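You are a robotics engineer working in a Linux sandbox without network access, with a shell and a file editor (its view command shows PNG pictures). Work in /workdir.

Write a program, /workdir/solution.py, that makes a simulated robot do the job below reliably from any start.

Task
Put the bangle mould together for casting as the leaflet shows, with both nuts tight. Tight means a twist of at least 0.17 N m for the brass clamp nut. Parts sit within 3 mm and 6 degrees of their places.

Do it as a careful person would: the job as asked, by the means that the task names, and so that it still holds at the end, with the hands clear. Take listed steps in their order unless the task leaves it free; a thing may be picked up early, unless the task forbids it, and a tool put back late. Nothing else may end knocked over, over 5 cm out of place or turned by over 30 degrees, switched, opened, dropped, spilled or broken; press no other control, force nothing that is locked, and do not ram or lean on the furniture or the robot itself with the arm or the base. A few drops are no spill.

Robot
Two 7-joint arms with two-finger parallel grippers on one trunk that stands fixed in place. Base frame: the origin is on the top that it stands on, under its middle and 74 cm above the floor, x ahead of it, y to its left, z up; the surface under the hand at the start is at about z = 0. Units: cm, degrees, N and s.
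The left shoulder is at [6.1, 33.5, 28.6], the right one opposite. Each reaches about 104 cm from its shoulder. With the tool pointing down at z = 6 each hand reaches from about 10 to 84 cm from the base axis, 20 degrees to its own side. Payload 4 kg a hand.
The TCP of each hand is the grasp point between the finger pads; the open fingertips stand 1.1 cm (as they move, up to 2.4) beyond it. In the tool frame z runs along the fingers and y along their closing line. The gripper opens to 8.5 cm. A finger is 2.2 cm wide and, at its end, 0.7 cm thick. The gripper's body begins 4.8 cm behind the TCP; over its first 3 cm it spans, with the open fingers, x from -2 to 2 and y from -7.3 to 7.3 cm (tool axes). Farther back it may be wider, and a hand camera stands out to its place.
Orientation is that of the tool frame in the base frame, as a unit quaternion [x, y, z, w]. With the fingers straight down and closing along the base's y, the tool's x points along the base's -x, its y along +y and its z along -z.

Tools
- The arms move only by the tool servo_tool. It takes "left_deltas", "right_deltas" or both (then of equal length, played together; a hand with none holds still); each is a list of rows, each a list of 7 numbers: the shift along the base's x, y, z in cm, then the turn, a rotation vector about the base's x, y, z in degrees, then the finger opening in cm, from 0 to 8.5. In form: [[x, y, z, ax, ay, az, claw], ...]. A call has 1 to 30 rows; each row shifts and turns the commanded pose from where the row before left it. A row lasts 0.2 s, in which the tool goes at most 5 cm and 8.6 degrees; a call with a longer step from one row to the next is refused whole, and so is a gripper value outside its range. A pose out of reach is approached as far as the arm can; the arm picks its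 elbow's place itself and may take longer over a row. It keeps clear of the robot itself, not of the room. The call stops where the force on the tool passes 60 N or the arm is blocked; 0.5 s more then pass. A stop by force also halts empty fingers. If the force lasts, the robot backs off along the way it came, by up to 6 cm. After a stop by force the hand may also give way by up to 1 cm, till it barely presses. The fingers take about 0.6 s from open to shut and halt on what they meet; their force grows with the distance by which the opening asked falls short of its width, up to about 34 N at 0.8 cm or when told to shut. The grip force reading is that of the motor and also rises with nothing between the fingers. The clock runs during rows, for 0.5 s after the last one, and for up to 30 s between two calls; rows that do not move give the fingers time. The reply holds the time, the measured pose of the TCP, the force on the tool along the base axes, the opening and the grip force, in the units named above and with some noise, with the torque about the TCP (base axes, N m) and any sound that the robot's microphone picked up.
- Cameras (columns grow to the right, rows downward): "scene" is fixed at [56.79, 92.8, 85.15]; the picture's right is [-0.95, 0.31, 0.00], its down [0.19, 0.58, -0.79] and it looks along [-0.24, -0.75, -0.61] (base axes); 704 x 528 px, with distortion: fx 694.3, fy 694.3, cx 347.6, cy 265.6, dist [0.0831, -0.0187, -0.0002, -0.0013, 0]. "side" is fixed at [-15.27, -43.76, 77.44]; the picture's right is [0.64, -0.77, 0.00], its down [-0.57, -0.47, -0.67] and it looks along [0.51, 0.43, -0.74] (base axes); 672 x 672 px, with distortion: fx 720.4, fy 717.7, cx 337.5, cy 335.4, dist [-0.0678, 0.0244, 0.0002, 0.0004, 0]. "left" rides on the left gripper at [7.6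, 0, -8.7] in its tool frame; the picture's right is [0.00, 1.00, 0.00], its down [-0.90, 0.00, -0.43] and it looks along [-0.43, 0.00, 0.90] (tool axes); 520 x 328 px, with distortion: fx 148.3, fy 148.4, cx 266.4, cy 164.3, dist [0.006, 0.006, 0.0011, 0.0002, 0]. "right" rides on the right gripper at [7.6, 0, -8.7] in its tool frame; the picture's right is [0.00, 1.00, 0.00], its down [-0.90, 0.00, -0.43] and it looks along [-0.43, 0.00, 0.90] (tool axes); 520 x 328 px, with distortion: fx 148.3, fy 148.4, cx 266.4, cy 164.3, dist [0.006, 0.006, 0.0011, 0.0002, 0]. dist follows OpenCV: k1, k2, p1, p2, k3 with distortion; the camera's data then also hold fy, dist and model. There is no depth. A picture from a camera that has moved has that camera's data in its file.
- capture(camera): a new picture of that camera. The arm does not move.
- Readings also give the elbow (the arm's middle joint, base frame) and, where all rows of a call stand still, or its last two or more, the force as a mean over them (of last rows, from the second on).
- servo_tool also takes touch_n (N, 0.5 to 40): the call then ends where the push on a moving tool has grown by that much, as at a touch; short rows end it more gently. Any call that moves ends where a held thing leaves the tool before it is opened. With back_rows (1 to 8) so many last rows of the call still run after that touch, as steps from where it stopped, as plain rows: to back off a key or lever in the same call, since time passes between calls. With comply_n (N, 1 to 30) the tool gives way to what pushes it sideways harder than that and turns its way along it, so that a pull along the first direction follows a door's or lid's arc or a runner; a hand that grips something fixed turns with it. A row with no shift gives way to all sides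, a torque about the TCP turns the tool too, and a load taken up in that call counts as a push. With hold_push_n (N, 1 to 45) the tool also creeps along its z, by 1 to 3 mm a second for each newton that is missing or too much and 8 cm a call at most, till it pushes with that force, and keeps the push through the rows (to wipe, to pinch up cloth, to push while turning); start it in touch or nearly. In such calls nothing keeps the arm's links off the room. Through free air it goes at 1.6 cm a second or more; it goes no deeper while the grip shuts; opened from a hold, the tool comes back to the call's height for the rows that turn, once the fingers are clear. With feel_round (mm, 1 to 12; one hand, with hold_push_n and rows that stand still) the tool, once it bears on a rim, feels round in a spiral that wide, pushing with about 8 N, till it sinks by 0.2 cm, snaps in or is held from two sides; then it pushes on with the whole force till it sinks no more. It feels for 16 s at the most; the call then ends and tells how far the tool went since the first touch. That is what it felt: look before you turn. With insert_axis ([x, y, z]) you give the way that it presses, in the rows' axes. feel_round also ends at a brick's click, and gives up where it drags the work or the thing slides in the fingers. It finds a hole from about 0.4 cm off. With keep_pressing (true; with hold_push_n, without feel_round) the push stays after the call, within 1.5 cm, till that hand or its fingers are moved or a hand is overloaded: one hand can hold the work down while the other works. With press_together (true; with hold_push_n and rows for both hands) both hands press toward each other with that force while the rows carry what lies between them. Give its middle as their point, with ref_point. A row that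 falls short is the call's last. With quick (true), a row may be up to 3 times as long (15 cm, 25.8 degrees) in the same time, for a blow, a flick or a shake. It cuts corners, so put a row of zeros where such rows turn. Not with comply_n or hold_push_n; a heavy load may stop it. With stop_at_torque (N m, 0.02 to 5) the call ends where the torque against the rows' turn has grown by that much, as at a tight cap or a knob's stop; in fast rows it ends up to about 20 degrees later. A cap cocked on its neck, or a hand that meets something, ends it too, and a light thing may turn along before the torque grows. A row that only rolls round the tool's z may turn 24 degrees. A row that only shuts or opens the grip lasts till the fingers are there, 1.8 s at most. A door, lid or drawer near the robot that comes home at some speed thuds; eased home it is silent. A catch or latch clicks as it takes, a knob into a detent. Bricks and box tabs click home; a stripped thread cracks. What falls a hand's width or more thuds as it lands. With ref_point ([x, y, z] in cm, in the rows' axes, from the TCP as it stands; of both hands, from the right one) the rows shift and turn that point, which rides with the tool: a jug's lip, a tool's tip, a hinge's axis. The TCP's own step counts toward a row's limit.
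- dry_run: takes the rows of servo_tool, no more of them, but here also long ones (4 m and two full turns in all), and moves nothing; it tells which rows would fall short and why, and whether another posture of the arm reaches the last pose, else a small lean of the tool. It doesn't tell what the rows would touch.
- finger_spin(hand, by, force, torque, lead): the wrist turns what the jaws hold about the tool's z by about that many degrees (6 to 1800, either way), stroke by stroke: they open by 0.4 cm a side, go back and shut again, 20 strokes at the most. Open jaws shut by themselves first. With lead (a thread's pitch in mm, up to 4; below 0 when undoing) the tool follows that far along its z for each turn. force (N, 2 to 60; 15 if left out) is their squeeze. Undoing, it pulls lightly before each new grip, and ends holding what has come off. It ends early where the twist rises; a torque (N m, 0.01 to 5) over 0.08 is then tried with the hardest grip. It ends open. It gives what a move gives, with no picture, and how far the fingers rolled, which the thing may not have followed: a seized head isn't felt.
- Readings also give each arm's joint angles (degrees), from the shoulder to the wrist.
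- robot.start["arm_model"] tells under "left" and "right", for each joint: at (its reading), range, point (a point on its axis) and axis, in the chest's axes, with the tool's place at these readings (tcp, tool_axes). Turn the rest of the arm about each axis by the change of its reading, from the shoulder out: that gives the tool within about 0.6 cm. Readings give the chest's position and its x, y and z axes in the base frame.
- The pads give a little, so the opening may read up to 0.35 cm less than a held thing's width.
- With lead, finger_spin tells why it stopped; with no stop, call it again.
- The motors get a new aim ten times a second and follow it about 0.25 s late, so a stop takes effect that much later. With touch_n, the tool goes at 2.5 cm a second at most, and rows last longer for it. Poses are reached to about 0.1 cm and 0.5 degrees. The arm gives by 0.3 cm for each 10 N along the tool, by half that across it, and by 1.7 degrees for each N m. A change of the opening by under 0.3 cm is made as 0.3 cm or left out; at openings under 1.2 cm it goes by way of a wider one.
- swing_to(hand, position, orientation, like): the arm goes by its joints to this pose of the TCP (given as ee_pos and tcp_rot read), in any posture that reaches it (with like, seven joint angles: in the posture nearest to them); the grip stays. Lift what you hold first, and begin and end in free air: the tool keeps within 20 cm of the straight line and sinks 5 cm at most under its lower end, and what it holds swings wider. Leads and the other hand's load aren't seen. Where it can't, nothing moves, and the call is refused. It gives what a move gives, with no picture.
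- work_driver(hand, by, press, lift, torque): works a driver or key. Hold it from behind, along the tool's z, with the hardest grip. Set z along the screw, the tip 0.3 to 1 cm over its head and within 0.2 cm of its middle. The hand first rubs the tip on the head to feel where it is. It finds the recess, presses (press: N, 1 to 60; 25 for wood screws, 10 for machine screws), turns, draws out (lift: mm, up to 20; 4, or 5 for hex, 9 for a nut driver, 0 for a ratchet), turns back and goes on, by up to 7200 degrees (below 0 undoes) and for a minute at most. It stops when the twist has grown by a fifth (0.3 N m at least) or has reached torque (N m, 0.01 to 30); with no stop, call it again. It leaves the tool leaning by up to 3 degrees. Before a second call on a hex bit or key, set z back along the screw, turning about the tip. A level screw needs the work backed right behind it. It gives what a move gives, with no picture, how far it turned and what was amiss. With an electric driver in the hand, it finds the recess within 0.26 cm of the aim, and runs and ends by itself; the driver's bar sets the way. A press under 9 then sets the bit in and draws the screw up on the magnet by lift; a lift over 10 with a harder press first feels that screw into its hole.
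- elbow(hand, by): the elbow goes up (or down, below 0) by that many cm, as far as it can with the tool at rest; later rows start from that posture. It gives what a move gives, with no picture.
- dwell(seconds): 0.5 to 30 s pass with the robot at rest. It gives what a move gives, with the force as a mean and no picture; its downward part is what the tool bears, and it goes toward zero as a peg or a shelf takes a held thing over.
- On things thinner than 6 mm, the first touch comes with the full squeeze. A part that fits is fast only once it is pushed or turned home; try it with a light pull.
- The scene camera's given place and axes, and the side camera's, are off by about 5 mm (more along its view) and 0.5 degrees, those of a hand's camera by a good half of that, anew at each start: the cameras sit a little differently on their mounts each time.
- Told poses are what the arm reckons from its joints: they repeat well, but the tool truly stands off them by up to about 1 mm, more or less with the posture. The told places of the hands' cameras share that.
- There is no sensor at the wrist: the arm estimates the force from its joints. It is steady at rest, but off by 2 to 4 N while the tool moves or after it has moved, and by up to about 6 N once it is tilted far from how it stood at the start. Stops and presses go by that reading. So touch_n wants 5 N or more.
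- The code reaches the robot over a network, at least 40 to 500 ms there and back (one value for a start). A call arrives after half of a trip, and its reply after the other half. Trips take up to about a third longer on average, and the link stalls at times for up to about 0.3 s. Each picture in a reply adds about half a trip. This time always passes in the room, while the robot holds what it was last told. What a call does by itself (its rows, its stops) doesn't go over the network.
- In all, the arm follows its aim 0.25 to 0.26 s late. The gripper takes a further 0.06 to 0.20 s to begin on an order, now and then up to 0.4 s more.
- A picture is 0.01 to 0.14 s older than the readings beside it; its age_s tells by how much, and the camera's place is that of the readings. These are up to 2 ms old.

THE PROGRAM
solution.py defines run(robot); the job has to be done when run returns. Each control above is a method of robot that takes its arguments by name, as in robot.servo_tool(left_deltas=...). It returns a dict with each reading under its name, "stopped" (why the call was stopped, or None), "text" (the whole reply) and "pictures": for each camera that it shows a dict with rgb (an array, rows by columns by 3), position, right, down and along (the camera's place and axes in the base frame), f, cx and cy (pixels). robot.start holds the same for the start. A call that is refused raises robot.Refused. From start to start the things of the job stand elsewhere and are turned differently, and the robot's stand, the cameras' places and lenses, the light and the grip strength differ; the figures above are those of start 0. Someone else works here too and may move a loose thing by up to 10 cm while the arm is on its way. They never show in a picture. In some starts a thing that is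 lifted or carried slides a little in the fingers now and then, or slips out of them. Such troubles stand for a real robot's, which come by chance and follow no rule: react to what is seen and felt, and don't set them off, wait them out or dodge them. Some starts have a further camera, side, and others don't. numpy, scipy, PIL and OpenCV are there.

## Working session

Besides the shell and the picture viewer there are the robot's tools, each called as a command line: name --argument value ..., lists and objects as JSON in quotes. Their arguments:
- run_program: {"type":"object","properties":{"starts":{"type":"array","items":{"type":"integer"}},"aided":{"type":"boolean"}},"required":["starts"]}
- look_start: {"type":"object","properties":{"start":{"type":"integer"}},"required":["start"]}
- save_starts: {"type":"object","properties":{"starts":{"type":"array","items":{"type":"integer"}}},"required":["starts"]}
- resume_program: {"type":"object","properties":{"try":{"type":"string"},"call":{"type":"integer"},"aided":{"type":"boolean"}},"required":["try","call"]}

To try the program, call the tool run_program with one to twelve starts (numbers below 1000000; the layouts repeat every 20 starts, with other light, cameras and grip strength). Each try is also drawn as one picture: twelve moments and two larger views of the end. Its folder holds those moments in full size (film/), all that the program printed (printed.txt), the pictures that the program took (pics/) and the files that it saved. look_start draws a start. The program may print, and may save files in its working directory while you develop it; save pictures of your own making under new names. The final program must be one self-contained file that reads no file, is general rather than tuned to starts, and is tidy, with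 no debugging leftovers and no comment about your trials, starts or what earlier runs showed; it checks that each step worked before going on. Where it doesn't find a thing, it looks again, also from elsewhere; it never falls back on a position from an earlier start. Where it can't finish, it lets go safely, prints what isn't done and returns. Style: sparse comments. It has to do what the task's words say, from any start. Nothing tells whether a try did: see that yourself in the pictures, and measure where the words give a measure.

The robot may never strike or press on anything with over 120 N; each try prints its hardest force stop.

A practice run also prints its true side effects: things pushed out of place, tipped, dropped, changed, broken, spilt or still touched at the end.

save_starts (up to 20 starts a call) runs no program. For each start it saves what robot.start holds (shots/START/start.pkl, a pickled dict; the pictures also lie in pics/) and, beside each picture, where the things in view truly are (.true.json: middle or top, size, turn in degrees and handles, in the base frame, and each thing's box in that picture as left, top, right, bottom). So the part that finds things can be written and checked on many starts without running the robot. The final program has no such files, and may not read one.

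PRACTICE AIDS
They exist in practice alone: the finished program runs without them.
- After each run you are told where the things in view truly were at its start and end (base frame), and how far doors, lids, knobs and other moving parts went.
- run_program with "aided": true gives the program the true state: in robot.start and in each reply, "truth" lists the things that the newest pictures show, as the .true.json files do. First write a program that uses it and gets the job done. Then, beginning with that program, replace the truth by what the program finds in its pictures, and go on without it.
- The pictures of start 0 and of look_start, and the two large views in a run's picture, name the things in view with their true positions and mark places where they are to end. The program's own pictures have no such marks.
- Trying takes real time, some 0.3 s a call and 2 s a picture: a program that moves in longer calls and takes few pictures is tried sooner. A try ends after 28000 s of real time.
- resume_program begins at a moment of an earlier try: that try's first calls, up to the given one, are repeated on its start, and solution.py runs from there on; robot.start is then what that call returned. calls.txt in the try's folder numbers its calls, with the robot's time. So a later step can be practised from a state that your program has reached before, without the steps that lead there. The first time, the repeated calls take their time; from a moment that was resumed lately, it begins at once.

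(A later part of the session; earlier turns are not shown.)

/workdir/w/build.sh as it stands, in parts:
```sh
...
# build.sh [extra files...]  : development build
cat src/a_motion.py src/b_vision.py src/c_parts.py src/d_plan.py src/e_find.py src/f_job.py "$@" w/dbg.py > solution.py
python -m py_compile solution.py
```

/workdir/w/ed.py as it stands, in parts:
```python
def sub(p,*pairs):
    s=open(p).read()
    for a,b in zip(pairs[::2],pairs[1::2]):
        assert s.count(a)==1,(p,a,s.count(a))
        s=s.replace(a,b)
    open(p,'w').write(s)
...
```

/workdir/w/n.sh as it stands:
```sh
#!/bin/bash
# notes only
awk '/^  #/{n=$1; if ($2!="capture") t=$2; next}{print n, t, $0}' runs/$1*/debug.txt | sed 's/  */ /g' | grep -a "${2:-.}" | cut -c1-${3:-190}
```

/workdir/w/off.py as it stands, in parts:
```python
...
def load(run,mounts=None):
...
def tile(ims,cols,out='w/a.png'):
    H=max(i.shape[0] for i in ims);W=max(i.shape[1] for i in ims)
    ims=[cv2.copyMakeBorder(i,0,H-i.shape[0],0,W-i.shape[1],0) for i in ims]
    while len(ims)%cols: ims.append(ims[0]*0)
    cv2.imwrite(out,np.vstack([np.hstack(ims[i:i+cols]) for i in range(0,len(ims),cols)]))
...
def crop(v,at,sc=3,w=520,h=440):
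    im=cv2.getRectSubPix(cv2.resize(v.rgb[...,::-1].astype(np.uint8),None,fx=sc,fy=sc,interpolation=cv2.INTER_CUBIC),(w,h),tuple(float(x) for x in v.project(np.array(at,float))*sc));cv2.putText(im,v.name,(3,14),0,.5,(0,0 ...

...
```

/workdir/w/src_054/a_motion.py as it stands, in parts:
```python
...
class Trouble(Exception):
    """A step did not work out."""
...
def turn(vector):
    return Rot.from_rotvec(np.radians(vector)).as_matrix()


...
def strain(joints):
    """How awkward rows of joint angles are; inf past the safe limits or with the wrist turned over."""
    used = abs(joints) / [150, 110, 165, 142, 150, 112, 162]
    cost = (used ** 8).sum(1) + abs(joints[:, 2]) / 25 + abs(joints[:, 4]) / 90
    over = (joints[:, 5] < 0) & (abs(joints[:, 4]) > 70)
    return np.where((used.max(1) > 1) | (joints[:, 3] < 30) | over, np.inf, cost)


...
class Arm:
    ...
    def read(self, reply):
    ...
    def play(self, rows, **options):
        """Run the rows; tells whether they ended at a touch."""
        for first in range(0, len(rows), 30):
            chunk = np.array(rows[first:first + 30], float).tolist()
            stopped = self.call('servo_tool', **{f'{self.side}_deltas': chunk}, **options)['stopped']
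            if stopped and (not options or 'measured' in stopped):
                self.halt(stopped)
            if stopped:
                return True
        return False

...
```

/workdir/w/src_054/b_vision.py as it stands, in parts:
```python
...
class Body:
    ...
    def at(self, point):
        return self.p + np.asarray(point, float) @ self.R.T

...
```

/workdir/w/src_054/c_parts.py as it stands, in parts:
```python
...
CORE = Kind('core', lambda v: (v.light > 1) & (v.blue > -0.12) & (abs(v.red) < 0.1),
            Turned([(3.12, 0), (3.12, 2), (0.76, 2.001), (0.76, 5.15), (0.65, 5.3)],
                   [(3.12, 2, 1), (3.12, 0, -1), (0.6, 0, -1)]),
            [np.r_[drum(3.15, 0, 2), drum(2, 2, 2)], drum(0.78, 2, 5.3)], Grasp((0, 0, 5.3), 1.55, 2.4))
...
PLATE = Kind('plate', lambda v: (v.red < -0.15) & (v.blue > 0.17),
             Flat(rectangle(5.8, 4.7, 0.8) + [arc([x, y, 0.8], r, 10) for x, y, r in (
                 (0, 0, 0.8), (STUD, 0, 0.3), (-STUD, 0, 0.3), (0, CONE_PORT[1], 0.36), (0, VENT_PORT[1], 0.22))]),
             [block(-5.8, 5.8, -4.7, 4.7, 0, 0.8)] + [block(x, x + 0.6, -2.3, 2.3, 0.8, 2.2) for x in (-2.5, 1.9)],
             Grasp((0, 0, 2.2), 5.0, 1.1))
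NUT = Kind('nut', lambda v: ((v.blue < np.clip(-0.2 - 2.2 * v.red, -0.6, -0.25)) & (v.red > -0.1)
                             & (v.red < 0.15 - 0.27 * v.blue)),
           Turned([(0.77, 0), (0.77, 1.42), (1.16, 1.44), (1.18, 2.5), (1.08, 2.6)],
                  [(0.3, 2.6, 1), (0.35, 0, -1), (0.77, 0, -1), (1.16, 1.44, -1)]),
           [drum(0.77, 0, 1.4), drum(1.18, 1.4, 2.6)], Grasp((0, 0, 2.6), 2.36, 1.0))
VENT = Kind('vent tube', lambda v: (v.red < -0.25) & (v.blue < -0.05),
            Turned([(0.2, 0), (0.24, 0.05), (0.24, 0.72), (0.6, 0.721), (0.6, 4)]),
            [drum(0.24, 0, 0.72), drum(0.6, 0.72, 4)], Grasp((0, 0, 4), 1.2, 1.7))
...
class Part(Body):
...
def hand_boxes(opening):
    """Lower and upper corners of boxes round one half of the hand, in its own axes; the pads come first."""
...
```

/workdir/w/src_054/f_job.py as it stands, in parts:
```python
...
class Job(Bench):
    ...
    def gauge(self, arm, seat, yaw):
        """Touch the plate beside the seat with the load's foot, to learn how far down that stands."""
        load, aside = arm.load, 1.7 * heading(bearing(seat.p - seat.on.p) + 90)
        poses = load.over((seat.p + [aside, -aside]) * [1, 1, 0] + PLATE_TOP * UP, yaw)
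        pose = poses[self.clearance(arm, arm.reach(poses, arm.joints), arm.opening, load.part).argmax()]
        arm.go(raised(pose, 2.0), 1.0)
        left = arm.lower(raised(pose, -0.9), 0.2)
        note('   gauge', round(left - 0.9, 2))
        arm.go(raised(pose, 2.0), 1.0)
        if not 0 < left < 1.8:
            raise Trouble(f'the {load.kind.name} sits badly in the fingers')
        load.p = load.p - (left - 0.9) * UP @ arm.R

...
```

run_program --starts '[202,203,204,205,206,207,208,209,210,211,212,213]'

```text
start 202: the program ran to its end; ended at 1139 s after 435 calls; force stops 0; side effects: none; picture: runs/054_start202/film.png
truly, at the start (base frame, cm): mould base plate middle [28.4, 8.7, 2.5], turned 73.0 degrees; mould core middle [18.6, 27.4, 3.2], turned 94.0 degrees; pink half shell middle [30.9, 35.6, 1.5], turned -179.0 degrees; pink half shell middle [29.5, 25.8, 1.5], turned 92.0 degrees; blue mould plate middle [29.8, -15.0, 1.6], turned -90.0 degrees; orange pouring cone middle [27.6, -23.7, 2.6], turned -178.0 degrees; green vent tube middle [23.6, -29.7, 2.0], turned -131.0 degrees; brass clamp nut middle [17.5, -24.1, 1.8], turned 125.0 degrees; brass clamp nut middle [22.4, -16.6, 1.8], turned 93.0 degrees; leaflet middle [52.3, 7.1, 13.3], turned -90.0 degrees; grey felt tray middle [25.3, 30.8, 0.6], turned -88.0 degrees; black felt tray middle [25.8, -15.0, 0.9], turned -90.0 degrees
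truly, at the end (base frame, cm): mould base plate middle [28.5, 8.6, 2.5], turned 73.0 degrees; mould core middle [28.5, 8.6, 3.9], turned 75.0 degrees; pink half shell middle [29.3, 11.5, 2.2], turned 73.0 degrees; pink half shell middle [27.6, 5.9, 2.2], turned -106.0 degrees; blue mould plate middle [28.5, 8.6, 4.3], turned -107.0 degrees; orange pouring cone middle [31.9, 7.6, 5.3], turned 137.0 degrees; green vent tube middle [25.3, 9.6, 5.2], turned -117.0 degrees; brass clamp nut middle [27.0, 3.9, 5.3], turned 140.0 degrees; brass clamp nut middle [29.9, 13.3, 5.3], turned 110.0 degrees; grey felt tray middle [25.3, 30.8, 0.6], turned -88.0 degrees; black felt tray middle [25.8, -15.0, 0.9], turned -90.0 degrees; leaflet middle [52.3, 7.1, 13.3], turned -90.0 degrees
The mould is put together and both nuts are tight.

start 203: the program ran to its end; ended at 1222 s after 441 calls; force stops 0; side effects: none; picture: runs/054_start203/film.png
truly, at the start (base frame, cm): mould base plate middle [36.5, -2.2, 2.5], turned 134.0 degrees; mould core middle [28.2, 19.7, 3.2], turned -85.0 degrees; pink half shell middle [38.6, 25.0, 1.5], turned 101.0 degrees; pink half shell middle [38.8, 15.4, 1.5], turned 95.0 degrees; blue mould plate middle [39.8, -25.0, 1.6], turned -90.0 degrees; orange pouring cone middle [31.7, -17.2, 2.6], turned 81.0 degrees; green vent tube middle [32.4, -22.0, 1.1], turned -89.0 degrees; brass clamp nut middle [32.6, -38.0, 1.3], turned -70.0 degrees; brass clamp nut middle [27.8, -31.1, 1.8], turned -89.0 degrees; leaflet middle [61.6, -3.9, 13.3], turned -86.0 degrees; black felt tray middle [35.8, -25.0, 0.9], turned -90.0 degrees; grey felt tray middle [34.4, 20.2, 0.6], turned -85.0 degrees
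truly, at the end (base frame, cm): mould base plate middle [36.5, -2.3, 2.5], turned 135.0 degrees; mould core middle [36.5, -2.3, 3.9], turned -70.0 degrees; pink half shell middle [34.5, -0.2, 2.2], turned 135.0 degrees; pink half shell middle [38.6, -4.4, 2.2], turned -45.0 degrees; blue mould plate middle [36.5, -2.3, 4.3], turned -45.0 degrees; orange pouring cone middle [38.9, 0.2, 5.3], turned 45.0 degrees; green vent tube middle [34.0, -4.7, 5.2], turned -173.0 degrees; brass clamp nut middle [40.0, -5.7, 5.3], turned -174.0 degrees; brass clamp nut middle [33.1, 1.2, 5.3], turned 19.0 degrees; black felt tray middle [35.8, -25.0, 0.9], turned -90.0 degrees; grey felt tray middle [34.4, 20.2, 0.6], turned -85.0 degrees
The mould is put together and both nuts are tight.

start 204: the program ran to its end; ended at 1175 s after 447 calls; force stops 0; side effects: none; picture: runs/054_start204/film.png
truly, at the start (base frame, cm): mould base plate middle [31.7, 2.6, 2.5], turned -13.0 degrees; mould core middle [24.0, 18.4, 3.2], turned -37.0 degrees; pink half shell middle [34.6, 30.9, 1.5], turned -87.0 degrees; pink half shell middle [35.1, 20.6, 1.5], turned 93.0 degrees; blue mould plate middle [35.6, -17.8, 1.6], turned -85.0 degrees; orange pouring cone middle [24.9, -22.5, 1.6], turned 17.0 degrees; green vent tube middle [21.5, -34.0, 2.0], turned -166.0 degrees; brass clamp nut middle [34.6, -33.2, 1.3], turned -25.0 degrees; brass clamp nut middle [29.6, -32.3, 1.3], turned -16.0 degrees; leaflet middle [56.3, 6.6, 13.3], turned -90.0 degrees; black felt tray middle [31.6, -18.1, 0.9], turned -85.0 degrees; grey felt tray middle [30.8, 25.6, 0.6], turned -87.0 degrees
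truly, at the end (base frame, cm): mould base plate middle [31.7, 2.5, 2.5], turned -13.0 degrees; mould core middle [31.7, 2.5, 3.9], turned -37.0 degrees; pink half shell middle [28.8, 3.2, 2.2], turned 167.0 degrees; pink half shell middle [34.6, 1.8, 2.2], turned -13.0 degrees; blue mould plate middle [31.8, 2.5, 4.3], turned 167.0 degrees; orange pouring cone middle [31.0, -0.9, 5.3], turned 21.0 degrees; green vent tube middle [32.5, 5.9, 5.2], turned -89.0 degrees; brass clamp nut middle [26.9, 3.6, 5.3], turned -74.0 degrees; brass clamp nut middle [36.5, 1.4, 5.3], turned -57.0 degrees; grey felt tray middle [30.8, 25.6, 0.6], turned -87.0 degrees; black felt tray middle [31.6, -18.1, 0.9], turned -85.0 degrees; leaflet middle [56.3, 6.6, 13.3], turned -90.0 degrees
The mould is put together and both nuts are tight.

start 205: the program ran to its end; ended at 1051 s after 388 calls; force stops 0; side effects: none; picture: runs/054_start205/film.png
truly, at the start (base frame, cm): mould base plate middle [24.9, 7.3, 2.5], turned -123.0 degrees; mould core middle [18.5, 28.3, 3.2], turned 2.0 degrees; pink half shell middle [28.9, 35.6, 1.5], turned -84.0 degrees; pink half shell middle [30.0, 25.3, 1.5], turned 96.0 degrees; blue mould plate middle [29.8, -15.0, 1.6], turned -90.0 degrees; orange pouring cone middle [25.3, -29.7, 2.1], turned 40.0 degrees; green vent tube middle [28.5, -6.6, 2.5], turned 84.0 degrees; brass clamp nut middle [16.3, -5.8, 1.8], turned 48.0 degrees; brass clamp nut middle [30.9, -28.5, 1.3], turned 40.0 degrees; leaflet middle [51.6, 15.0, 13.3], turned -90.0 degrees; black felt tray middle [25.8, -15.0, 0.9], turned -90.0 degrees; grey felt tray middle [25.4, 30.0, 0.6], turned -84.0 degrees
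truly, at the end (base frame, cm): mould base plate middle [24.9, 7.4, 2.5], turned -123.0 degrees; mould core middle [24.9, 7.4, 3.9], turned -44.0 degrees; pink half shell middle [23.4, 4.8, 2.2], turned -123.0 degrees; pink half shell middle [26.4, 9.9, 2.2], turned 57.0 degrees; blue mould plate middle [24.9, 7.5, 4.3], turned 57.0 degrees; orange pouring cone middle [22.0, 9.3, 5.3], turned 26.0 degrees; green vent tube middle [27.8, 5.6, 5.2], turned -7.0 degrees; brass clamp nut middle [27.6, 11.5, 5.3], turned 105.0 degrees; brass clamp nut middle [22.2, 3.3, 5.3], turned 32.0 degrees; grey felt tray middle [25.4, 30.0, 0.6], turned -84.0 degrees; black felt tray middle [25.8, -15.0, 0.9], turned -90.0 degrees; leaflet middle [51.6, 15.0, 13.3], turned -90.0 degrees
The mould is put together and both nuts are tight.

start 206: the program ran to its end; ended at 1003 s after 379 calls; force stops 0; side effects: none; picture: runs/054_start206/film.png
truly, at the start (base frame, cm): mould base plate middle [32.6, 5.5, 2.5], turned 5.0 degrees; mould core middle [28.0, 28.5, 3.2], turned -89.0 degrees; pink half shell middle [38.1, 33.8, 1.5], turned -89.0 degrees; pink half shell middle [38.3, 23.5, 1.5], turned 91.0 degrees; blue mould plate middle [38.3, -12.6, 1.6], turned -107.0 degrees; orange pouring cone middle [29.0, -8.8, 3.1], turned -88.0 degrees; green vent tube middle [29.6, -29.5, 2.0], turned -103.0 degrees; brass clamp nut middle [41.4, -24.4, 1.8], turned 24.0 degrees; brass clamp nut middle [34.0, -23.2, 1.8], turned 148.0 degrees; leaflet middle [61.8, 10.4, 13.3], turned -88.0 degrees; grey felt tray middle [34.2, 28.6, 0.6], turned -89.0 degrees; black felt tray middle [36.7, -15.0, 0.9], turned -88.0 degrees
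truly, at the end (base frame, cm): mould base plate middle [32.6, 5.4, 2.5], turned 5.0 degrees; mould core middle [32.7, 5.4, 3.9], turned -119.0 degrees; pink half shell middle [29.8, 5.2, 2.2], turned -176.0 degrees; pink half shell middle [35.6, 5.7, 2.2], turned 5.0 degrees; blue mould plate middle [32.7, 5.4, 4.3], turned 5.0 degrees; orange pouring cone middle [32.4, 8.8, 5.3], turned -88.0 degrees; green vent tube middle [32.9, 1.9, 5.2], turned -55.0 degrees; brass clamp nut middle [37.5, 5.8, 5.3], turned -54.0 degrees; brass clamp nut middle [27.8, 5.0, 5.3], turned -113.0 degrees; grey felt tray middle [34.2, 28.6, 0.6], turned -89.0 degrees; black felt tray middle [36.7, -15.0, 0.9], turned -88.0 degrees; leaflet middle [61.8, 10.4, 13.3], turned -88.0 degrees
The mould is put together and both nuts are tight.

start 207: the program ran to its end; ended at 1252 s after 464 calls; force stops 0; side effects: none; picture: runs/054_start207/film.png
truly, at the start (base frame, cm): mould base plate middle [37.2, -1.5, 2.5], turned 103.0 degrees; mould core middle [29.6, 21.0, 3.2], turned -90.0 degrees; pink half shell middle [39.8, 26.2, 1.5], turned -90.0 degrees; pink half shell middle [39.8, 15.8, 1.5], turned 90.0 degrees; blue mould plate middle [39.8, -25.0, 1.6], turned -90.0 degrees; orange pouring cone middle [28.3, -18.5, 3.1], turned -90.0 degrees; green vent tube middle [31.3, -22.4, 2.5], turned -78.0 degrees; brass clamp nut middle [31.9, -27.0, 1.8], turned 155.0 degrees; brass clamp nut middle [38.4, -34.0, 1.8], turned 63.0 degrees; leaflet middle [61.9, -4.8, 13.3], turned -88.0 degrees; grey felt tray middle [35.8, 21.0, 0.6], turned -90.0 degrees; black felt tray middle [35.8, -25.0, 0.9], turned -90.0 degrees
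truly, at the end (base frame, cm): mould base plate middle [37.2, -1.5, 2.5], turned 103.0 degrees; mould core middle [37.2, -1.5, 3.9], turned -150.0 degrees; pink half shell middle [37.8, -4.4, 2.2], turned -78.0 degrees; pink half shell middle [36.6, 1.4, 2.2], turned 103.0 degrees; blue mould plate middle [37.3, -1.6, 4.3], turned -77.0 degrees; orange pouring cone middle [40.7, -0.8, 5.3], turned -44.0 degrees; green vent tube middle [33.9, -2.3, 5.2], turned -3.0 degrees; brass clamp nut middle [38.2, -6.3, 5.3], turned -73.0 degrees; brass clamp nut middle [36.1, 3.3, 5.3], turned -162.0 degrees; black felt tray middle [35.8, -25.0, 0.9], turned -90.0 degrees; grey felt tray middle [35.8, 21.0, 0.6], turned -90.0 degrees
The mould is put together and both nuts are tight.

start 208: the program ran to its end; ended at 1043 s after 388 calls; force stops 0; side effects: none; picture: runs/054_start208/film.png
truly, at the start (base frame, cm): mould base plate middle [33.9, -6.6, 2.5], turned 154.0 degrees; mould core middle [29.6, 16.0, 3.2], turned -90.0 degrees; pink half shell middle [39.8, 21.2, 1.5], turned -90.0 degrees; pink half shell middle [39.8, 10.8, 1.5], turned 90.0 degrees; blue mould plate middle [40.9, -29.3, 1.6], turned -93.0 degrees; orange pouring cone middle [32.8, -22.9, 2.6], turned -66.0 degrees; green vent tube middle [36.9, -38.4, 2.5], turned 65.0 degrees; brass clamp nut middle [27.3, -32.2, 1.8], turned 163.0 degrees; brass clamp nut middle [32.4, -42.8, 1.3], turned -123.0 degrees; leaflet middle [61.6, -7.9, 13.3], turned -88.0 degrees; black felt tray middle [36.9, -29.0, 0.9], turned -93.0 degrees; grey felt tray middle [35.8, 16.0, 0.6], turned -90.0 degrees
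truly, at the end (base frame, cm): mould base plate middle [33.9, -6.6, 2.5], turned 154.0 degrees; mould core middle [33.9, -6.7, 3.9], turned -75.0 degrees; pink half shell middle [31.3, -5.3, 2.2], turned 155.0 degrees; pink half shell middle [36.6, -7.9, 2.2], turned -25.0 degrees; blue mould plate middle [33.8, -6.7, 4.3], turned -26.0 degrees; orange pouring cone middle [35.3, -3.6, 5.3], turned -20.0 degrees; green vent tube middle [32.4, -9.8, 5.2], turned 109.0 degrees; brass clamp nut middle [38.3, -8.7, 5.3], turned 107.0 degrees; brass clamp nut middle [29.5, -4.5, 5.3], turned 18.0 degrees; black felt tray middle [36.9, -29.0, 0.9], turned -93.0 degrees; grey felt tray middle [35.8, 16.0, 0.6], turned -90.0 degrees
The mould is put together and both nuts are tight.

start 209: the program ran to its end; ended at 1397 s after 549 calls; force stops 0; side effects: none; picture: runs/054_start209/film.png
truly, at the start (base frame, cm): mould base plate middle [27.0, 14.7, 2.5], turned 172.0 degrees; mould core middle [18.6, 34.9, 3.2], turned -94.0 degrees; pink half shell middle [29.1, 39.4, 1.5], turned -94.0 degrees; pink half shell middle [28.4, 29.0, 1.5], turned 86.0 degrees; blue mould plate middle [29.0, -7.8, 1.6], turned -88.0 degrees; orange pouring cone middle [19.7, -4.1, 2.6], turned 79.0 degrees; green vent tube middle [28.5, -23.1, 2.0], turned 49.0 degrees; brass clamp nut middle [18.6, -24.1, 1.3], turned 34.0 degrees; brass clamp nut middle [18.9, -17.0, 1.8], turned -121.0 degrees; leaflet middle [49.6, 16.8, 13.3], turned -93.0 degrees; black felt tray middle [25.0, -7.9, 0.9], turned -88.0 degrees; grey felt tray middle [24.8, 34.5, 0.6], turned -94.0 degrees
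truly, at the end (base frame, cm): mould base plate middle [27.1, 14.6, 2.5], turned 172.0 degrees; mould core middle [27.0, 14.6, 3.9], turned -154.0 degrees; pink half shell middle [24.2, 14.9, 2.2], turned 172.0 degrees; pink half shell middle [30.0, 14.3, 2.2], turned -8.0 degrees; blue mould plate middle [27.1, 14.6, 4.3], turned -8.0 degrees; orange pouring cone middle [27.5, 18.0, 5.3], turned 180.0 degrees; green vent tube middle [26.6, 11.2, 5.2], turned -115.0 degrees; brass clamp nut middle [22.2, 15.3, 5.3], turned -14.0 degrees; brass clamp nut middle [31.9, 14.0, 5.3], turned -11.0 degrees; grey felt tray middle [24.8, 34.5, 0.6], turned -94.0 degrees; leaflet middle [49.6, 16.8, 13.3], turned -93.0 degrees; black felt tray middle [25.0, -7.9, 0.9], turned -88.0 degrees
The mould is put together and both nuts are tight.

start 210: the program ran to its end; ended at 1225 s after 458 calls; force stops 0; side effects: none; picture: runs/054_start210/film.png
truly, at the start (base frame, cm): mould base plate middle [19.9, 4.7, 2.5], turned 104.0 degrees; mould core middle [18.8, 24.2, 3.2], turned 38.0 degrees; pink half shell middle [29.8, 31.2, 1.5], turned -90.0 degrees; pink half shell middle [30.0, 18.5, 1.5], turned 90.0 degrees; blue mould plate middle [29.3, -14.5, 1.6], turned -11.0 degrees; orange pouring cone middle [18.1, -11.8, 3.1], turned -88.0 degrees; green vent tube middle [18.7, -34.3, 2.0], turned 132.0 degrees; brass clamp nut middle [27.8, -32.2, 1.3], turned -95.0 degrees; brass clamp nut middle [20.7, -26.2, 1.8], turned -88.0 degrees; leaflet middle [50.5, 11.5, 13.3], turned -87.0 degrees; black felt tray middle [25.7, -18.1, 0.9], turned -88.0 degrees; grey felt tray middle [25.8, 26.0, 0.6], turned -90.0 degrees
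truly, at the end (base frame, cm): mould base plate middle [19.9, 4.7, 2.5], turned 104.0 degrees; mould core middle [19.9, 4.8, 3.9], turned 7.0 degrees; pink half shell middle [20.5, 2.0, 2.2], turned -75.0 degrees; pink half shell middle [19.2, 7.6, 2.2], turned 104.0 degrees; blue mould plate middle [19.9, 4.8, 4.3], turned -76.0 degrees; orange pouring cone middle [23.3, 5.6, 5.3], turned -120.0 degrees; green vent tube middle [16.5, 4.0, 5.2], turned 53.0 degrees; brass clamp nut middle [18.7, 9.5, 5.3], turned 169.0 degrees; brass clamp nut middle [21.0, 0.0, 5.3], turned -42.0 degrees; grey felt tray middle [25.8, 26.0, 0.6], turned -90.0 degrees; black felt tray middle [26.1, -18.0, 0.9], turned -89.0 degrees; leaflet middle [50.5, 11.5, 13.3], turned -87.0 degrees
The mould is put together and both nuts are tight.

start 211: the program ran to its end; ended at 1334 s after 445 calls; force stops 0; side effects: none; picture: runs/054_start211/film.png
truly, at the start (base frame, cm): mould base plate middle [18.9, 6.7, 2.5], turned -54.0 degrees; mould core middle [18.7, 31.7, 3.2], turned -97.0 degrees; pink half shell middle [29.4, 35.6, 1.5], turned -97.0 degrees; pink half shell middle [28.1, 25.3, 1.5], turned 83.0 degrees; blue mould plate middle [29.8, -15.0, 1.6], turned -90.0 degrees; orange pouring cone middle [17.3, -29.6, 2.1], turned -32.0 degrees; green vent tube middle [20.3, -28.0, 0.6], turned -6.0 degrees; brass clamp nut middle [21.2, -22.3, 1.8], turned 27.0 degrees; brass clamp nut middle [22.1, -13.2, 1.8], turned -130.0 degrees; leaflet middle [52.8, 6.8, 13.3], turned -91.0 degrees; black felt tray middle [25.8, -15.0, 0.9], turned -90.0 degrees; grey felt tray middle [24.8, 30.9, 0.6], turned -97.0 degrees
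truly, at the end (base frame, cm): mould base plate middle [19.0, 6.7, 2.5], turned -55.0 degrees; mould core middle [18.9, 6.7, 3.9], turned -158.0 degrees; pink half shell middle [17.4, 9.1, 2.2], turned 125.0 degrees; pink half shell middle [20.6, 4.2, 2.2], turned -55.0 degrees; blue mould plate middle [18.9, 6.7, 4.3], turned 125.0 degrees; orange pouring cone middle [16.1, 4.7, 5.3], turned 6.0 degrees; green vent tube middle [21.7, 8.6, 5.2], turned -82.0 degrees; brass clamp nut middle [16.1, 10.7, 5.3], turned -74.0 degrees; brass clamp nut middle [21.8, 2.7, 5.3], turned 132.0 degrees; grey felt tray middle [24.8, 30.9, 0.6], turned -97.0 degrees; black felt tray middle [25.8, -15.0, 0.9], turned -90.0 degrees; leaflet middle [52.8, 6.8, 13.3], turned -91.0 degrees
The mould is put together and both nuts are tight.

start 212: the program ran to its end; ended at 1396 s after 475 calls; force stops 0; side effects: none; picture: runs/054_start212/film.png
truly, at the start (base frame, cm): mould base plate middle [23.9, 8.8, 2.5], turned 175.0 degrees; mould core middle [18.6, 34.8, 3.2], turned 153.0 degrees; pink half shell middle [29.5, 33.9, 1.5], turned -84.0 degrees; pink half shell middle [30.6, 23.6, 1.5], turned 96.0 degrees; blue mould plate middle [29.8, -15.0, 1.6], turned -90.0 degrees; orange pouring cone middle [17.0, -29.9, 2.1], turned 106.0 degrees; green vent tube middle [27.9, -24.9, 2.5], turned -38.0 degrees; brass clamp nut middle [24.6, -6.3, 1.8], turned 95.0 degrees; brass clamp nut middle [28.7, -29.5, 1.3], turned -40.0 degrees; leaflet middle [51.0, -0.3, 13.3], turned -92.0 degrees; black felt tray middle [25.8, -15.0, 0.9], turned -90.0 degrees; grey felt tray middle [26.0, 28.3, 0.6], turned -84.0 degrees
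truly, at the end (base frame, cm): mould base plate middle [23.9, 8.8, 2.5], turned 175.0 degrees; mould core middle [23.8, 8.8, 3.9], turned 78.0 degrees; pink half shell middle [21.0, 9.2, 2.2], turned 177.0 degrees; pink half shell middle [26.9, 8.5, 2.2], turned -4.0 degrees; blue mould plate middle [23.9, 8.8, 4.3], turned -5.0 degrees; orange pouring cone middle [24.2, 12.2, 5.3], turned 49.0 degrees; green vent tube middle [23.6, 5.3, 5.2], turned -32.0 degrees; brass clamp nut middle [28.8, 8.4, 5.3], turned -134.0 degrees; brass clamp nut middle [19.0, 9.2, 5.3], turned -40.0 degrees; grey felt tray middle [26.0, 28.3, 0.6], turned -84.0 degrees; black felt tray middle [25.7, -15.0, 0.9], turned -90.0 degrees; leaflet middle [51.0, -0.3, 13.3], turned -92.0 degrees
The mould is put together and both nuts are tight.

start 213: the program ran to its end; ended at 1301 s after 514 calls; force stops 0; side effects: none; picture: runs/054_start213/film.png
truly, at the start (base frame, cm): mould base plate middle [24.5, -6.2, 2.5], turned 119.0 degrees; mould core middle [24.6, 16.0, 3.2], turned -90.0 degrees; pink half shell middle [34.8, 21.2, 1.5], turned -90.0 degrees; pink half shell middle [34.8, 10.8, 1.5], turned 90.0 degrees; blue mould plate middle [35.3, -31.8, 1.6], turned -103.0 degrees; orange pouring cone middle [23.3, -23.5, 3.1], turned -90.0 degrees; green vent tube middle [28.2, -21.1, 2.5], turned 140.0 degrees; brass clamp nut middle [21.6, -36.9, 1.8], turned 27.0 degrees; brass clamp nut middle [23.7, -45.0, 1.3], turned -40.0 degrees; leaflet middle [58.4, -8.9, 13.3], turned -89.0 degrees; grey felt tray middle [30.8, 16.0, 0.6], turned -90.0 degrees; black felt tray middle [30.9, -30.0, 0.9], turned -90.0 degrees
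truly, at the end (base frame, cm): mould base plate middle [24.4, -6.2, 2.5], turned 119.0 degrees; mould core middle [24.4, -6.1, 3.9], turned -150.0 degrees; pink half shell middle [23.1, -3.6, 2.2], turned 119.0 degrees; pink half shell middle [25.9, -8.8, 2.2], turned -61.0 degrees; blue mould plate middle [24.4, -6.1, 4.3], turned -61.0 degrees; orange pouring cone middle [27.5, -4.4, 5.3], turned -90.0 degrees; green vent tube middle [21.4, -7.8, 5.2], turned -145.0 degrees; brass clamp nut middle [26.8, -10.4, 5.3], turned 119.0 degrees; brass clamp nut middle [22.1, -1.9, 5.3], turned -148.0 degrees; black felt tray middle [30.8, -30.0, 0.9], turned -90.0 degrees; grey felt tray middle [30.8, 16.0, 0.6], turned -90.0 degrees; leaflet middle [58.4, -8.9, 13.3], turned -89.0 degrees
The mould is put together and both nuts are tight.
```

```bash
cd /workdir; for n in 202 203 204 207 209 210 211 212 213; do echo "== $n"; w/s.sh 054_start$n | grep '!\|RELAY\|SQ\|DRAG' | cut -c1-200; done; grep -c "BACK OUT" runs/054*/debug.txt | grep -v ":0"; grep -il "leant\|blocked" runs/054*/debug.txt runs/052*/debug.txt
```

```text
== 202
#33 99.6 core l 19,27 y150 l25 #53 !the left arm: stopped in row 5 (left hand): the held thing lef 
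#233 453.1 nut r 22,-17 y225 l5 #239 !the nut keeps moving 
== 203
#105 252.0 half shell l 38,27 y191 l0 #118 !the fingers missed the half shell 
#118 279.2 half shell l 38,27 y191 l0 #126 !the half shell keeps moving 
#369 1087.4 pouring cone r 32,-17 y255 l0 #382 !the right arm: stopped in row 4 (right hand): the held thing l 
== 204
#350 966.2 pouring cone r 25,-25 y-84 l-50 G:0.77 L:0.0 #386 !the pouring cone did not stay in its place 
#386 1032.7 pouring cone r 31,-11 y330 l-50 RELAY #394 !the pouring cone keeps moving 
== 207
#150 296.8 plate r 40,-25 y180 l0 #168 CH [0.02 0. 0.33] 0.0 0.68  #169 !the right arm: stopped in row 5 (right hand): the held thing l 
#186 361.5 plate l 28,-0 y192 l0 RELAY #192 !the plate keeps moving 
#261 490.3 nut r 32,-27 y135 l0 #274 !the right arm: stopped in row 4 (right hand): the held thing l 
#411 1146.9 pouring cone r 30,-19 y345 l-55 RELAY #419 !the pouring cone keeps moving 
== 209
#157 298.6 plate r 29,-8 y182 l0 #173 !the right arm: stopped in row 3 (right hand): the held thing l 
#189 354.4 plate r 29,-8 y182 l0 #205 !the right arm: stopped (right hand): the held thing left the t 
#222 418.7 plate r 31,6 y264 l0 RELAY #241 !the plate lies awkwardly 
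#433 1134.5 pouring cone r 20,-4 y195 l0 #449 !the right arm: stopped (right hand): the held thing left the t 
#466 1197.6 pouring cone l 25,-4 y1 l-35 #483 !the left arm: stopped (left hand): the held thing left the too 
== 210
#310 931.0 vent tube r 19,-34 y180 l25 #326 !the right arm: stopped (right hand): the held thing left the t 
#343 986.0 vent tube r 23,-16 y290 l10 RELAY #363 !the vent tube lies awkwardly 
== 211
#318 1028.4 pouring cone r 18,-29 y195 l30 RELAY #338 !the vent tube lies awkwardly 
#338 1086.8 vent tube l 20,-28 y-100 l30 RELAY #354 CH [0.27 0. 0.48] -0.0 0.69  #361 !the vent tube lies awkwardly 
== 212
#336 1033.2 pouring cone r 18,-30 y195 l30 #352 !the right arm: stopped (right hand): the held thing left the t 
#369 1092.7 pouring cone r 31,-18 y75 l-50 RELAY #384 !the right arm: stopped in row 4 (right hand): the held thing l 
#401 1186.9 pouring cone r 29,-17 y75 l-50 RELAY #421 !the pouring cone lies awkwardly 
#421 1271.1 pouring cone l 29,-13 y120 l-40 #431 !the pouring cone keeps moving 
== 213
#153 297.6 plate r 35,-32 y167 l0 #169 !the right arm: stopped in row 3 (right hand): the held thing l 
#226 415.9 nut r 24,-45 y150 l10 #239 !the right arm: stopped in row 4 (right hand): the held thing l 
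#256 468.7 nut r 24,-45 y150 l10 #272 !the right arm: stopped (right hand): the held thing left the t 
#289 539.8 nut r 33,-36 y46 l-35 RELAY #303 CH [-0.09 -0. 0.14] 0.0 0.82  #309 !the nut lies awkwardly 
```

```bash
cd /workdir; awk '/^  #35[0-9] /{f=1} /^  #387 /{f=0} f' runs/054_start204/debug.txt | grep -v "capture\|route" | cut -c1-210 | sed 's/servo_tool //; s/ J \[.*\]//' | tail -42; grep -h "gauge" runs/04[6-9]*/debug.txt runs/05[2-4]*/debug.txt | awk '{print $2}' | sort -g | awk '{a[NR]=$1} END{print NR; for(i=1;i<=6;i++) printf "%s ",a[i]; print ""; for(i=NR-10;i<=NR;i++) printf "%s ",a[i]; print ""}'
```

```text
   spigot 3.9999999999972626 -3.9999999999972626
PICK pouring cone right [ 25.14 -24.86   3.28 -84.06 -50.    -0.  ] [ -17.03   55.72   25.    140.64  -65.42   60.63 -153.06]  
  #351 977.6 swing_to r {'position': [28.0, -22.0, 22.0]} [28.06, -21.98, 22.01] F [-0.2, 1.2, 1.4] T [-0.16, 0.05, 0.04] w 8.48 0.1
  #352 981.1 swing_to r {'position': [25.140323451997517, -24.864302264663262, 9.0]} [25.15, -24.84, 9.0] F [-4.2, 2.5, 1.3] T [-0.19, -0.53, -0.34] w 8.48 0.0
  #353 982.1 r  [25.15, -24.83, 8.27] F [-4.6, 1.3, 1.9] T [-0.21, -0.75, -0.23] w 8.48 0.1
  #355 983.2 r  [25.15, -24.83, 8.28] F [-4.8, 1.2, 2.0] T [-0.21, -0.76, -0.26] w 8.48 0.1
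   locate pouring cone [ 24.89 -22.65   1.84] t72 y-83.8 r0.90 m0.93 c0.71; [ 24.89 -22.65   1.84] t72 y-83.8 r0.90 m0.93 c0.71;
  #357 987.2 r  [25.11, -24.87, 8.28] F [-5.0, 1.3, 2.1] T [-0.12, -0.74, -0.28] w 4.24 0.1
  #358 988.1 r  [25.11, -24.87, 8.28] F [-4.9, 1.0, 2.0] T [-0.08, -0.73, -0.27] w 4.24 0.0
  #359 990.5 r {'touch_n': 7} [25.16, -24.88, 4.42] F [-2.9, 0.5, 0.5] T [0.08, -0.43, -0.2] w 4.24 0.0
  #360 992.3 r {'touch_n': 7} [25.12, -24.91, 3.26] F [-3.1, 1.1, 1.2] T [-0.08, -0.49, -0.21] w 4.24 0.1
  #361 993.9 r  [25.12, -24.91, 3.26] F [-3.1, 1.4, 0.8] T [-0.05, -0.48, -0.22] w 3.0 21.8
   in hand [-0.02  0.   -0.1 ] -0.0 0.81  [0.81 0.87]
  #363 995.5 r  [25.1, -24.89, 5.79] F [-4.8, -1.3, 0.8] T [0.26, -0.67, -0.53] w 3.0 21.0
   in hand [-0.03  0.    0.01] -0.0 0.82  [0.82 0.85]
  #365 998.7 r  [25.14, -24.89, 10.0] F [-3.9, -0.3, 0.2] T [0.26, -0.44, -0.43] w 3.0 21.4
  #366 1006.0 swing_to r {'position': [28.0, -5.0, 22.0]} [28.0, -5.02, 21.95] F [0.7, -2.0, 0.7] T [0.32, 0.13, -0.02] w 3.0 21.4
  #367 1008.9 swing_to r {'position': [27.014688691666475, 6.650187470790922, 13.662848018345912]} [27.02, 6.63, 13.61] F [-0.5, -0.9, 0.8] T [-0.01, -0.17, 0.11] w 3.0 20.9
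   in hand [ 0.02 -0.    0.09] -0.0 0.46  [0.46 0.55 0.47 0.41 0.42 0.54]
  #369 1011.0 r  [38.26, 3.62, 13.62] F [-1.5, -0.1, 1.2] T [-0.02, -0.17, -0.04] w 3.0 21.4
   in hand [0.01 0.   0.08] -0.0 0.48  [0.48 0.56 0.47 0.56 0.56 0.56]
  #371 1013.3 r  [30.8, -1.53, 13.7] F [-1.0, 0.5, 0.6] T [-0.06, -0.18, 0.01] w 3.0 22.0
   in hand [0.02 0.   0.09] -0.0 0.49  [0.49 0.53 0.49 0.5  0.52 0.51]
   track plate [0.01 0.09 0.  ] 0.23 m0.71 s0.58
PLACE pouring cone [30.82 -1.51  8.16 75.   21.95  0.  ] [ 42.73  26.34   0.   132.91 -80.63  11.68 -69.21]
  #373 1015.5 r  [32.52, -1.8, 10.89] F [-2.8, 0.9, 1.7] T [-0.25, -0.44, -0.1] w 3.0 21.3
  #374 1018.0 r {'touch_n': 7} [32.57, -1.78, 9.66] F [-1.4, 0.0, -0.1] T [-0.1, -0.4, -0.02] w 3.0 21.3 stopped in row 10 (right hand): the force on the tool chang
   gauge 0.77
  #375 1019.1 r  [32.53, -1.79, 10.86] F [-2.0, -0.1, -0.2] T [0.1, -0.32, -0.16] w 3.0 21.7
  #376 1020.3 r  [30.85, -1.43, 10.4] F [-0.8, -1.2, 1.5] T [0.21, -0.17, -0.08] w 3.0 21.9
  #377 1021.3 r  [30.87, -1.43, 10.4] F [-0.9, -1.1, 1.5] T [0.19, -0.19, -0.09] w 3.0 21.6
  #378 1024.0 r {'touch_n': 7} [30.86, -1.4, 8.97] F [-0.3, -0.9, 0.7] T [0.09, -0.16, 0.1] w 3.0 21.2 stopped in row 11 (right hand): the force on the tool changed
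   lowered 0 0.04 [0. 0. 0.] 0.0
  #379 1025.3 r  [30.86, -1.4, 8.95] F [-0.4, -0.9, 0.8] T [0.08, -0.18, 0.1] w 3.81 0.1
  #380 1027.1 r  [30.85, -1.46, 13.48] F [-1.0, -0.2, 0.5] T [0.05, -0.28, -0.05] w 3.81 0.0
  #381 1029.0 swing_to r {'position': [27.014688691666475, 6.650187470790922, 13.162848018345912]} [27.0, 6.64, 13.15] F [-1.1, 1.6, 1.0] T [-0.23, -0.23, -0.03] w 3.81 0.1
  #383 1030.9 r  [38.2, 3.62, 13.12] F [-1.0, -0.1, 2.1] T [-0.21, -0.17, -0.08] w 8.53 0.1
  #385 1032.7 r  [30.86, -1.52, 13.15] F [-0.3, 0.4, 2.6] T [-0.07, -0.15, 0.15] w 8.53 0.0
   track plate [-0.01 -0.02  0.  ] -0.10 m0.73 s0.53
   locate pouring cone [ 29.75 -10.47   3.66] t179 y10.6 r0.46 m0.55 c0.73; [ 29.77 -10.68   1.71] t0 y0.0 r0.16 m0.33 c0.75;
TROUBLE the pouring cone did not stay in its place
PICK pouring cone right [ 30.75 -11.02   4.24 330.   -50.    -0.  ] [ -3.66  58.08 -25.   102.12 -15.42  60.27 144.92] RELAY 
248
-0.29 -0.15 -0.13 -0.11 -0.1 -0.1 
0.05 0.05 0.06 0.06 0.07 0.08 0.09 0.13 0.18 0.19 0.77 
```

```bash
cd /workdir; cat > w/t95.py <<'E'
exec(open('w/off.py').read())
arms,V,log=load('054_start204')
ks=[362,364,368,370,372]
tile([crop(V[k],V[k].tool_p+V[k].tool_R@[0,0,2],3,300,300) for k in ks],5)
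E
python w/t95.py
```

```text
(no output)
```

View /workdir/w/a.png

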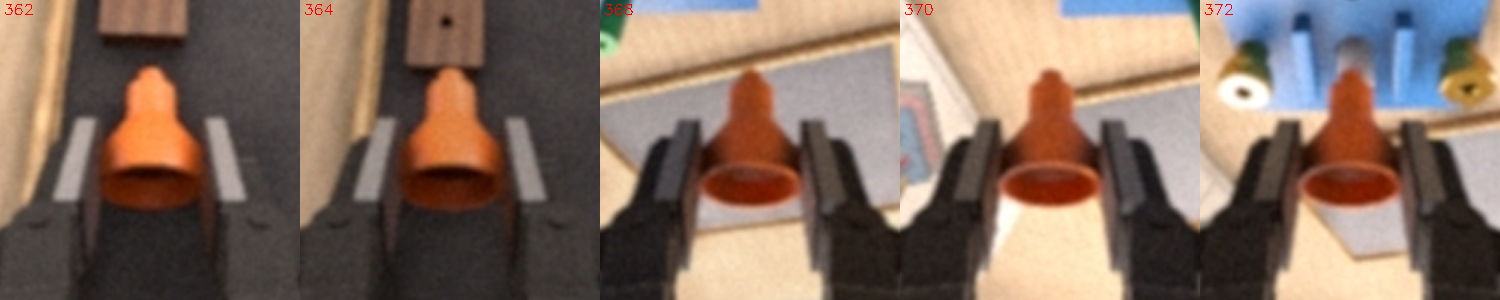

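```bash
cd /workdir; grep "^  #37[1-9] " runs/054_start204/debug.txt | grep -v capture | cut -c1-330; cat > w/t96.py <<'E'
exec(open('w/off.py').read())
log=pickle.load(open('runs/054_start204/log.pkl','rb'))
job=Job(types.SimpleNamespace(start=log[0][2]));a=job.arms[1]
for k in (374,378):
    a.read(log[k][2]);print(a.pose)
    plate=Part(PLATE,[31.8,2.5,3.2],turn([0,0,167]))
    parts={'plate':plate,'core':Part(CORE,[31.7,2.5,1.2],np.eye(3)),'n1':Part(NUT,[26.9,3.6,4],np.eye(3)),'n2':Part(NUT,[36.5,1.4,4],np.eye(3)),'vent':Part(VENT,[32.5,5.9,3.27],np.eye(3))}
    for n,p in parts.items():
        loc=(p.at(p.kind.points)-a.p)@a.R;loc[:,1]=abs(loc[:,1])
        print('  ',n,[round(np.linalg.norm(loc-np.clip(loc,lo,hi),axis=1).min(),2) for lo,hi in hand_boxes(3.0)])
E
python w/t96.py
```

```text
  #371 1013.3 servo_tool r  [30.8, -1.53, 13.7] F [-1.0, 0.5, 0.6] T [-0.06, -0.18, 0.01] w 3.0 22.0 J [34, 18, -11, 129, -29, 16, -122]
  #373 1015.5 servo_tool r  [32.52, -1.8, 10.89] F [-2.8, 0.9, 1.7] T [-0.25, -0.44, -0.1] w 3.0 21.3 J [28, 24, -15, 129, -32, 11, -116]
  #374 1018.0 servo_tool r {'touch_n': 7} [32.57, -1.78, 9.66] F [-1.4, 0.0, -0.1] T [-0.1, -0.4, -0.02] w 3.0 21.3 J [26, 26, -18, 130, -33, 8, -114] stopped in row 10 (right hand): the force on the tool changed by as much as was asked; the commanded pose now lies on the row's line, as far along as the tool got
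  #375 1019.1 servo_tool r  [32.53, -1.79, 10.86] F [-2.0, -0.1, -0.2] T [0.1, -0.32, -0.16] w 3.0 21.7 J [28, 24, -16, 129, -33, 11, -115]
  #376 1020.3 servo_tool r  [30.85, -1.43, 10.4] F [-0.8, -1.2, 1.5] T [0.21, -0.17, -0.08] w 3.0 21.9 J [30, 24, -17, 131, -34, 8, -116]
  #377 1021.3 servo_tool r  [30.87, -1.43, 10.4] F [-0.9, -1.1, 1.5] T [0.19, -0.19, -0.09] w 3.0 21.6 J [30, 24, -17, 131, -34, 8, -116]
  #378 1024.0 servo_tool r {'touch_n': 7} [30.86, -1.4, 8.97] F [-0.3, -0.9, 0.7] T [0.09, -0.16, 0.1] w 3.0 21.2 J [28, 27, -20, 132, -35, 4, -114] stopped in row 11 (right hand): the force on the tool changed by as much as was asked; the commanded pose now lies on the row's line, as far along as the tool got
  #379 1025.3 servo_tool r  [30.86, -1.4, 8.95] F [-0.4, -0.9, 0.8] T [0.08, -0.18, 0.1] w 3.81 0.1 J [28, 27, -20, 132, -35, 4, -114]
[32.57  -1.78   9.66  75.067 22.142 -0.143]
   plate [np.float64(2.35), np.float64(3.04), np.float64(5.94), np.float64(8.02), np.float64(14.02), np.float64(13.02)]
   core [np.float64(1.85), np.float64(2.61), np.float64(5.53), np.float64(7.61), np.float64(15.23), np.float64(12.61)]
   n1 [np.float64(3.78), np.float64(3.84), np.float64(5.68), np.float64(7.29), np.float64(15.42), np.float64(12.41)]
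   n2 [np.float64(1.66), np.float64(2.41), np.float64(5.36), np.float64(7.44), np.float64(15.02), np.float64(12.44)]
   vent [np.float64(4.92), np.float64(5.36), np.float64(7.12), np.float64(8.95), np.float64(18.03), np.float64(13.27)]
[30.86  -1.4    8.97  75.067 22.142 -0.143]
   plate [np.float64(1.53), np.float64(2.33), np.float64(5.33), np.float64(7.41), np.float64(13.49), np.float64(12.41)]
   core [np.float64(1.82), np.float64(2.4), np.float64(5.04), np.float64(7.01), np.float64(14.92), np.float64(12.01)]
   n1 [np.float64(2.15), np.float64(2.33), np.float64(4.68), np.float64(6.68), np.float64(14.66), np.float64(11.68)]
   n2 [np.float64(2.06), np.float64(2.37), np.float64(4.78), np.float64(6.83), np.float64(14.9), np.float64(11.83)]
   vent [np.float64(5.12), np.float64(5.45), np.float64(6.89), np.float64(8.53), np.float64(17.82), np.float64(12.67)]
```

```bash
cd /workdir; cat > /tmp/e.py <<'E'
exec(open('w/ed.py').read())
sub('src/a_motion.py',"""    cost = (used ** 8).sum(1) + abs(joints[:, 2]) / 25 + abs(joints[:, 4]) / 90
""","""    straight = np.maximum(0, 1 - abs(joints[:, 5]) / 25)
    cost = (used ** 8).sum(1) + abs(joints[:, 2]) / 25 + abs(joints[:, 4]) / 90 * (1 + 4 * straight)
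""")
sub('src/f_job.py',"""        if not 0 < left < 1.8:
            raise Trouble(f'the {load.kind.name} sits badly in the fingers')
""","""        if not 0.4 < left < 1.4:
            self.blocked.append((pose, 4))
            raise Trouble(f'the foot of the {load.kind.name} is not where it should be')
""")
E
python /tmp/e.py; python w/t20.py 2>&1 | tail -20; w/build.sh
```

```text
0 core l15 | half l0 | half l0 | plat r0 | nut r0 | nut r5 | vent r15 | pour r0
1 core l10 | half l0 | half l0 | plat r0 | nut r15 | nut r15 | vent r0 | pour r0
2 core l25 | half l15 | half l5 | plat r0 | nut r5 | nut r20 | vent r15 | pour r5
3 core l0 | half l0 | half l0 | plat r0 | nut r0 | nut r10 | vent r-40 | pour r0
4 core l5 | half l0 | half l0 | plat r0 | nut r0 | nut r5 | vent r20 | pour r-20
5 core l25 | half l5 | half l5 | plat r0 | nut r0 | nut r0 | vent r0 | pour r10
6 core l5 | half l0 | half l0 | plat r0 | nut r0 | nut r0 | vent r5 | pour r0
7 core l0 | half l0 | half l0 | plat r0 | nut r0 | nut r0 | vent r0 | pour r0
8 core l0 | half l0 | half l0 | plat r0 | nut r0 | nut r10 | vent r0 | pour r0
9 core l25 | half l5 | half l5 | plat r0 | nut r10 | nut r20 | vent r0 | pour r0
10 core l20 | half l0 | half l5 | plat r0 | nut r10 | nut r20 | vent r25 | pour r0
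11 core l25 | half l5 | half l5 | plat r0 | nut r0 | nut r15 | vent r-40 | pour r30
12 core l25 | half l0 | half l5 | plat r0 | nut r0 | nut r5 | vent r5 | pour r30
13 core l0 | half l0 | half l0 | plat r0 | nut r10 | nut r20 | vent r0 | pour r10
14 core l10 | half l0 | half l0 | plat r0 | nut r10 | nut r10 | vent r0 | pour r-35
15 core l15 | half l0 | half l5 | plat r5 | nut r15 | nut r20 | vent r0 | pour r10
16 core l0 | half l0 | half l0 | plat r0 | nut r0 | nut r20 | vent r10 | pour r0
17 core l15 | half l0 | half l0 | plat r0 | nut r0 | nut r15 | vent r0 | pour r10
18 core l20 | half l0 | half l5 | plat r0 | nut r15 | nut r25 | vent r10 | pour r10
19 core l25 | half l5 | half l15 | plat r0 | nut r0 | nut r15 | vent r10 | pour r10
```

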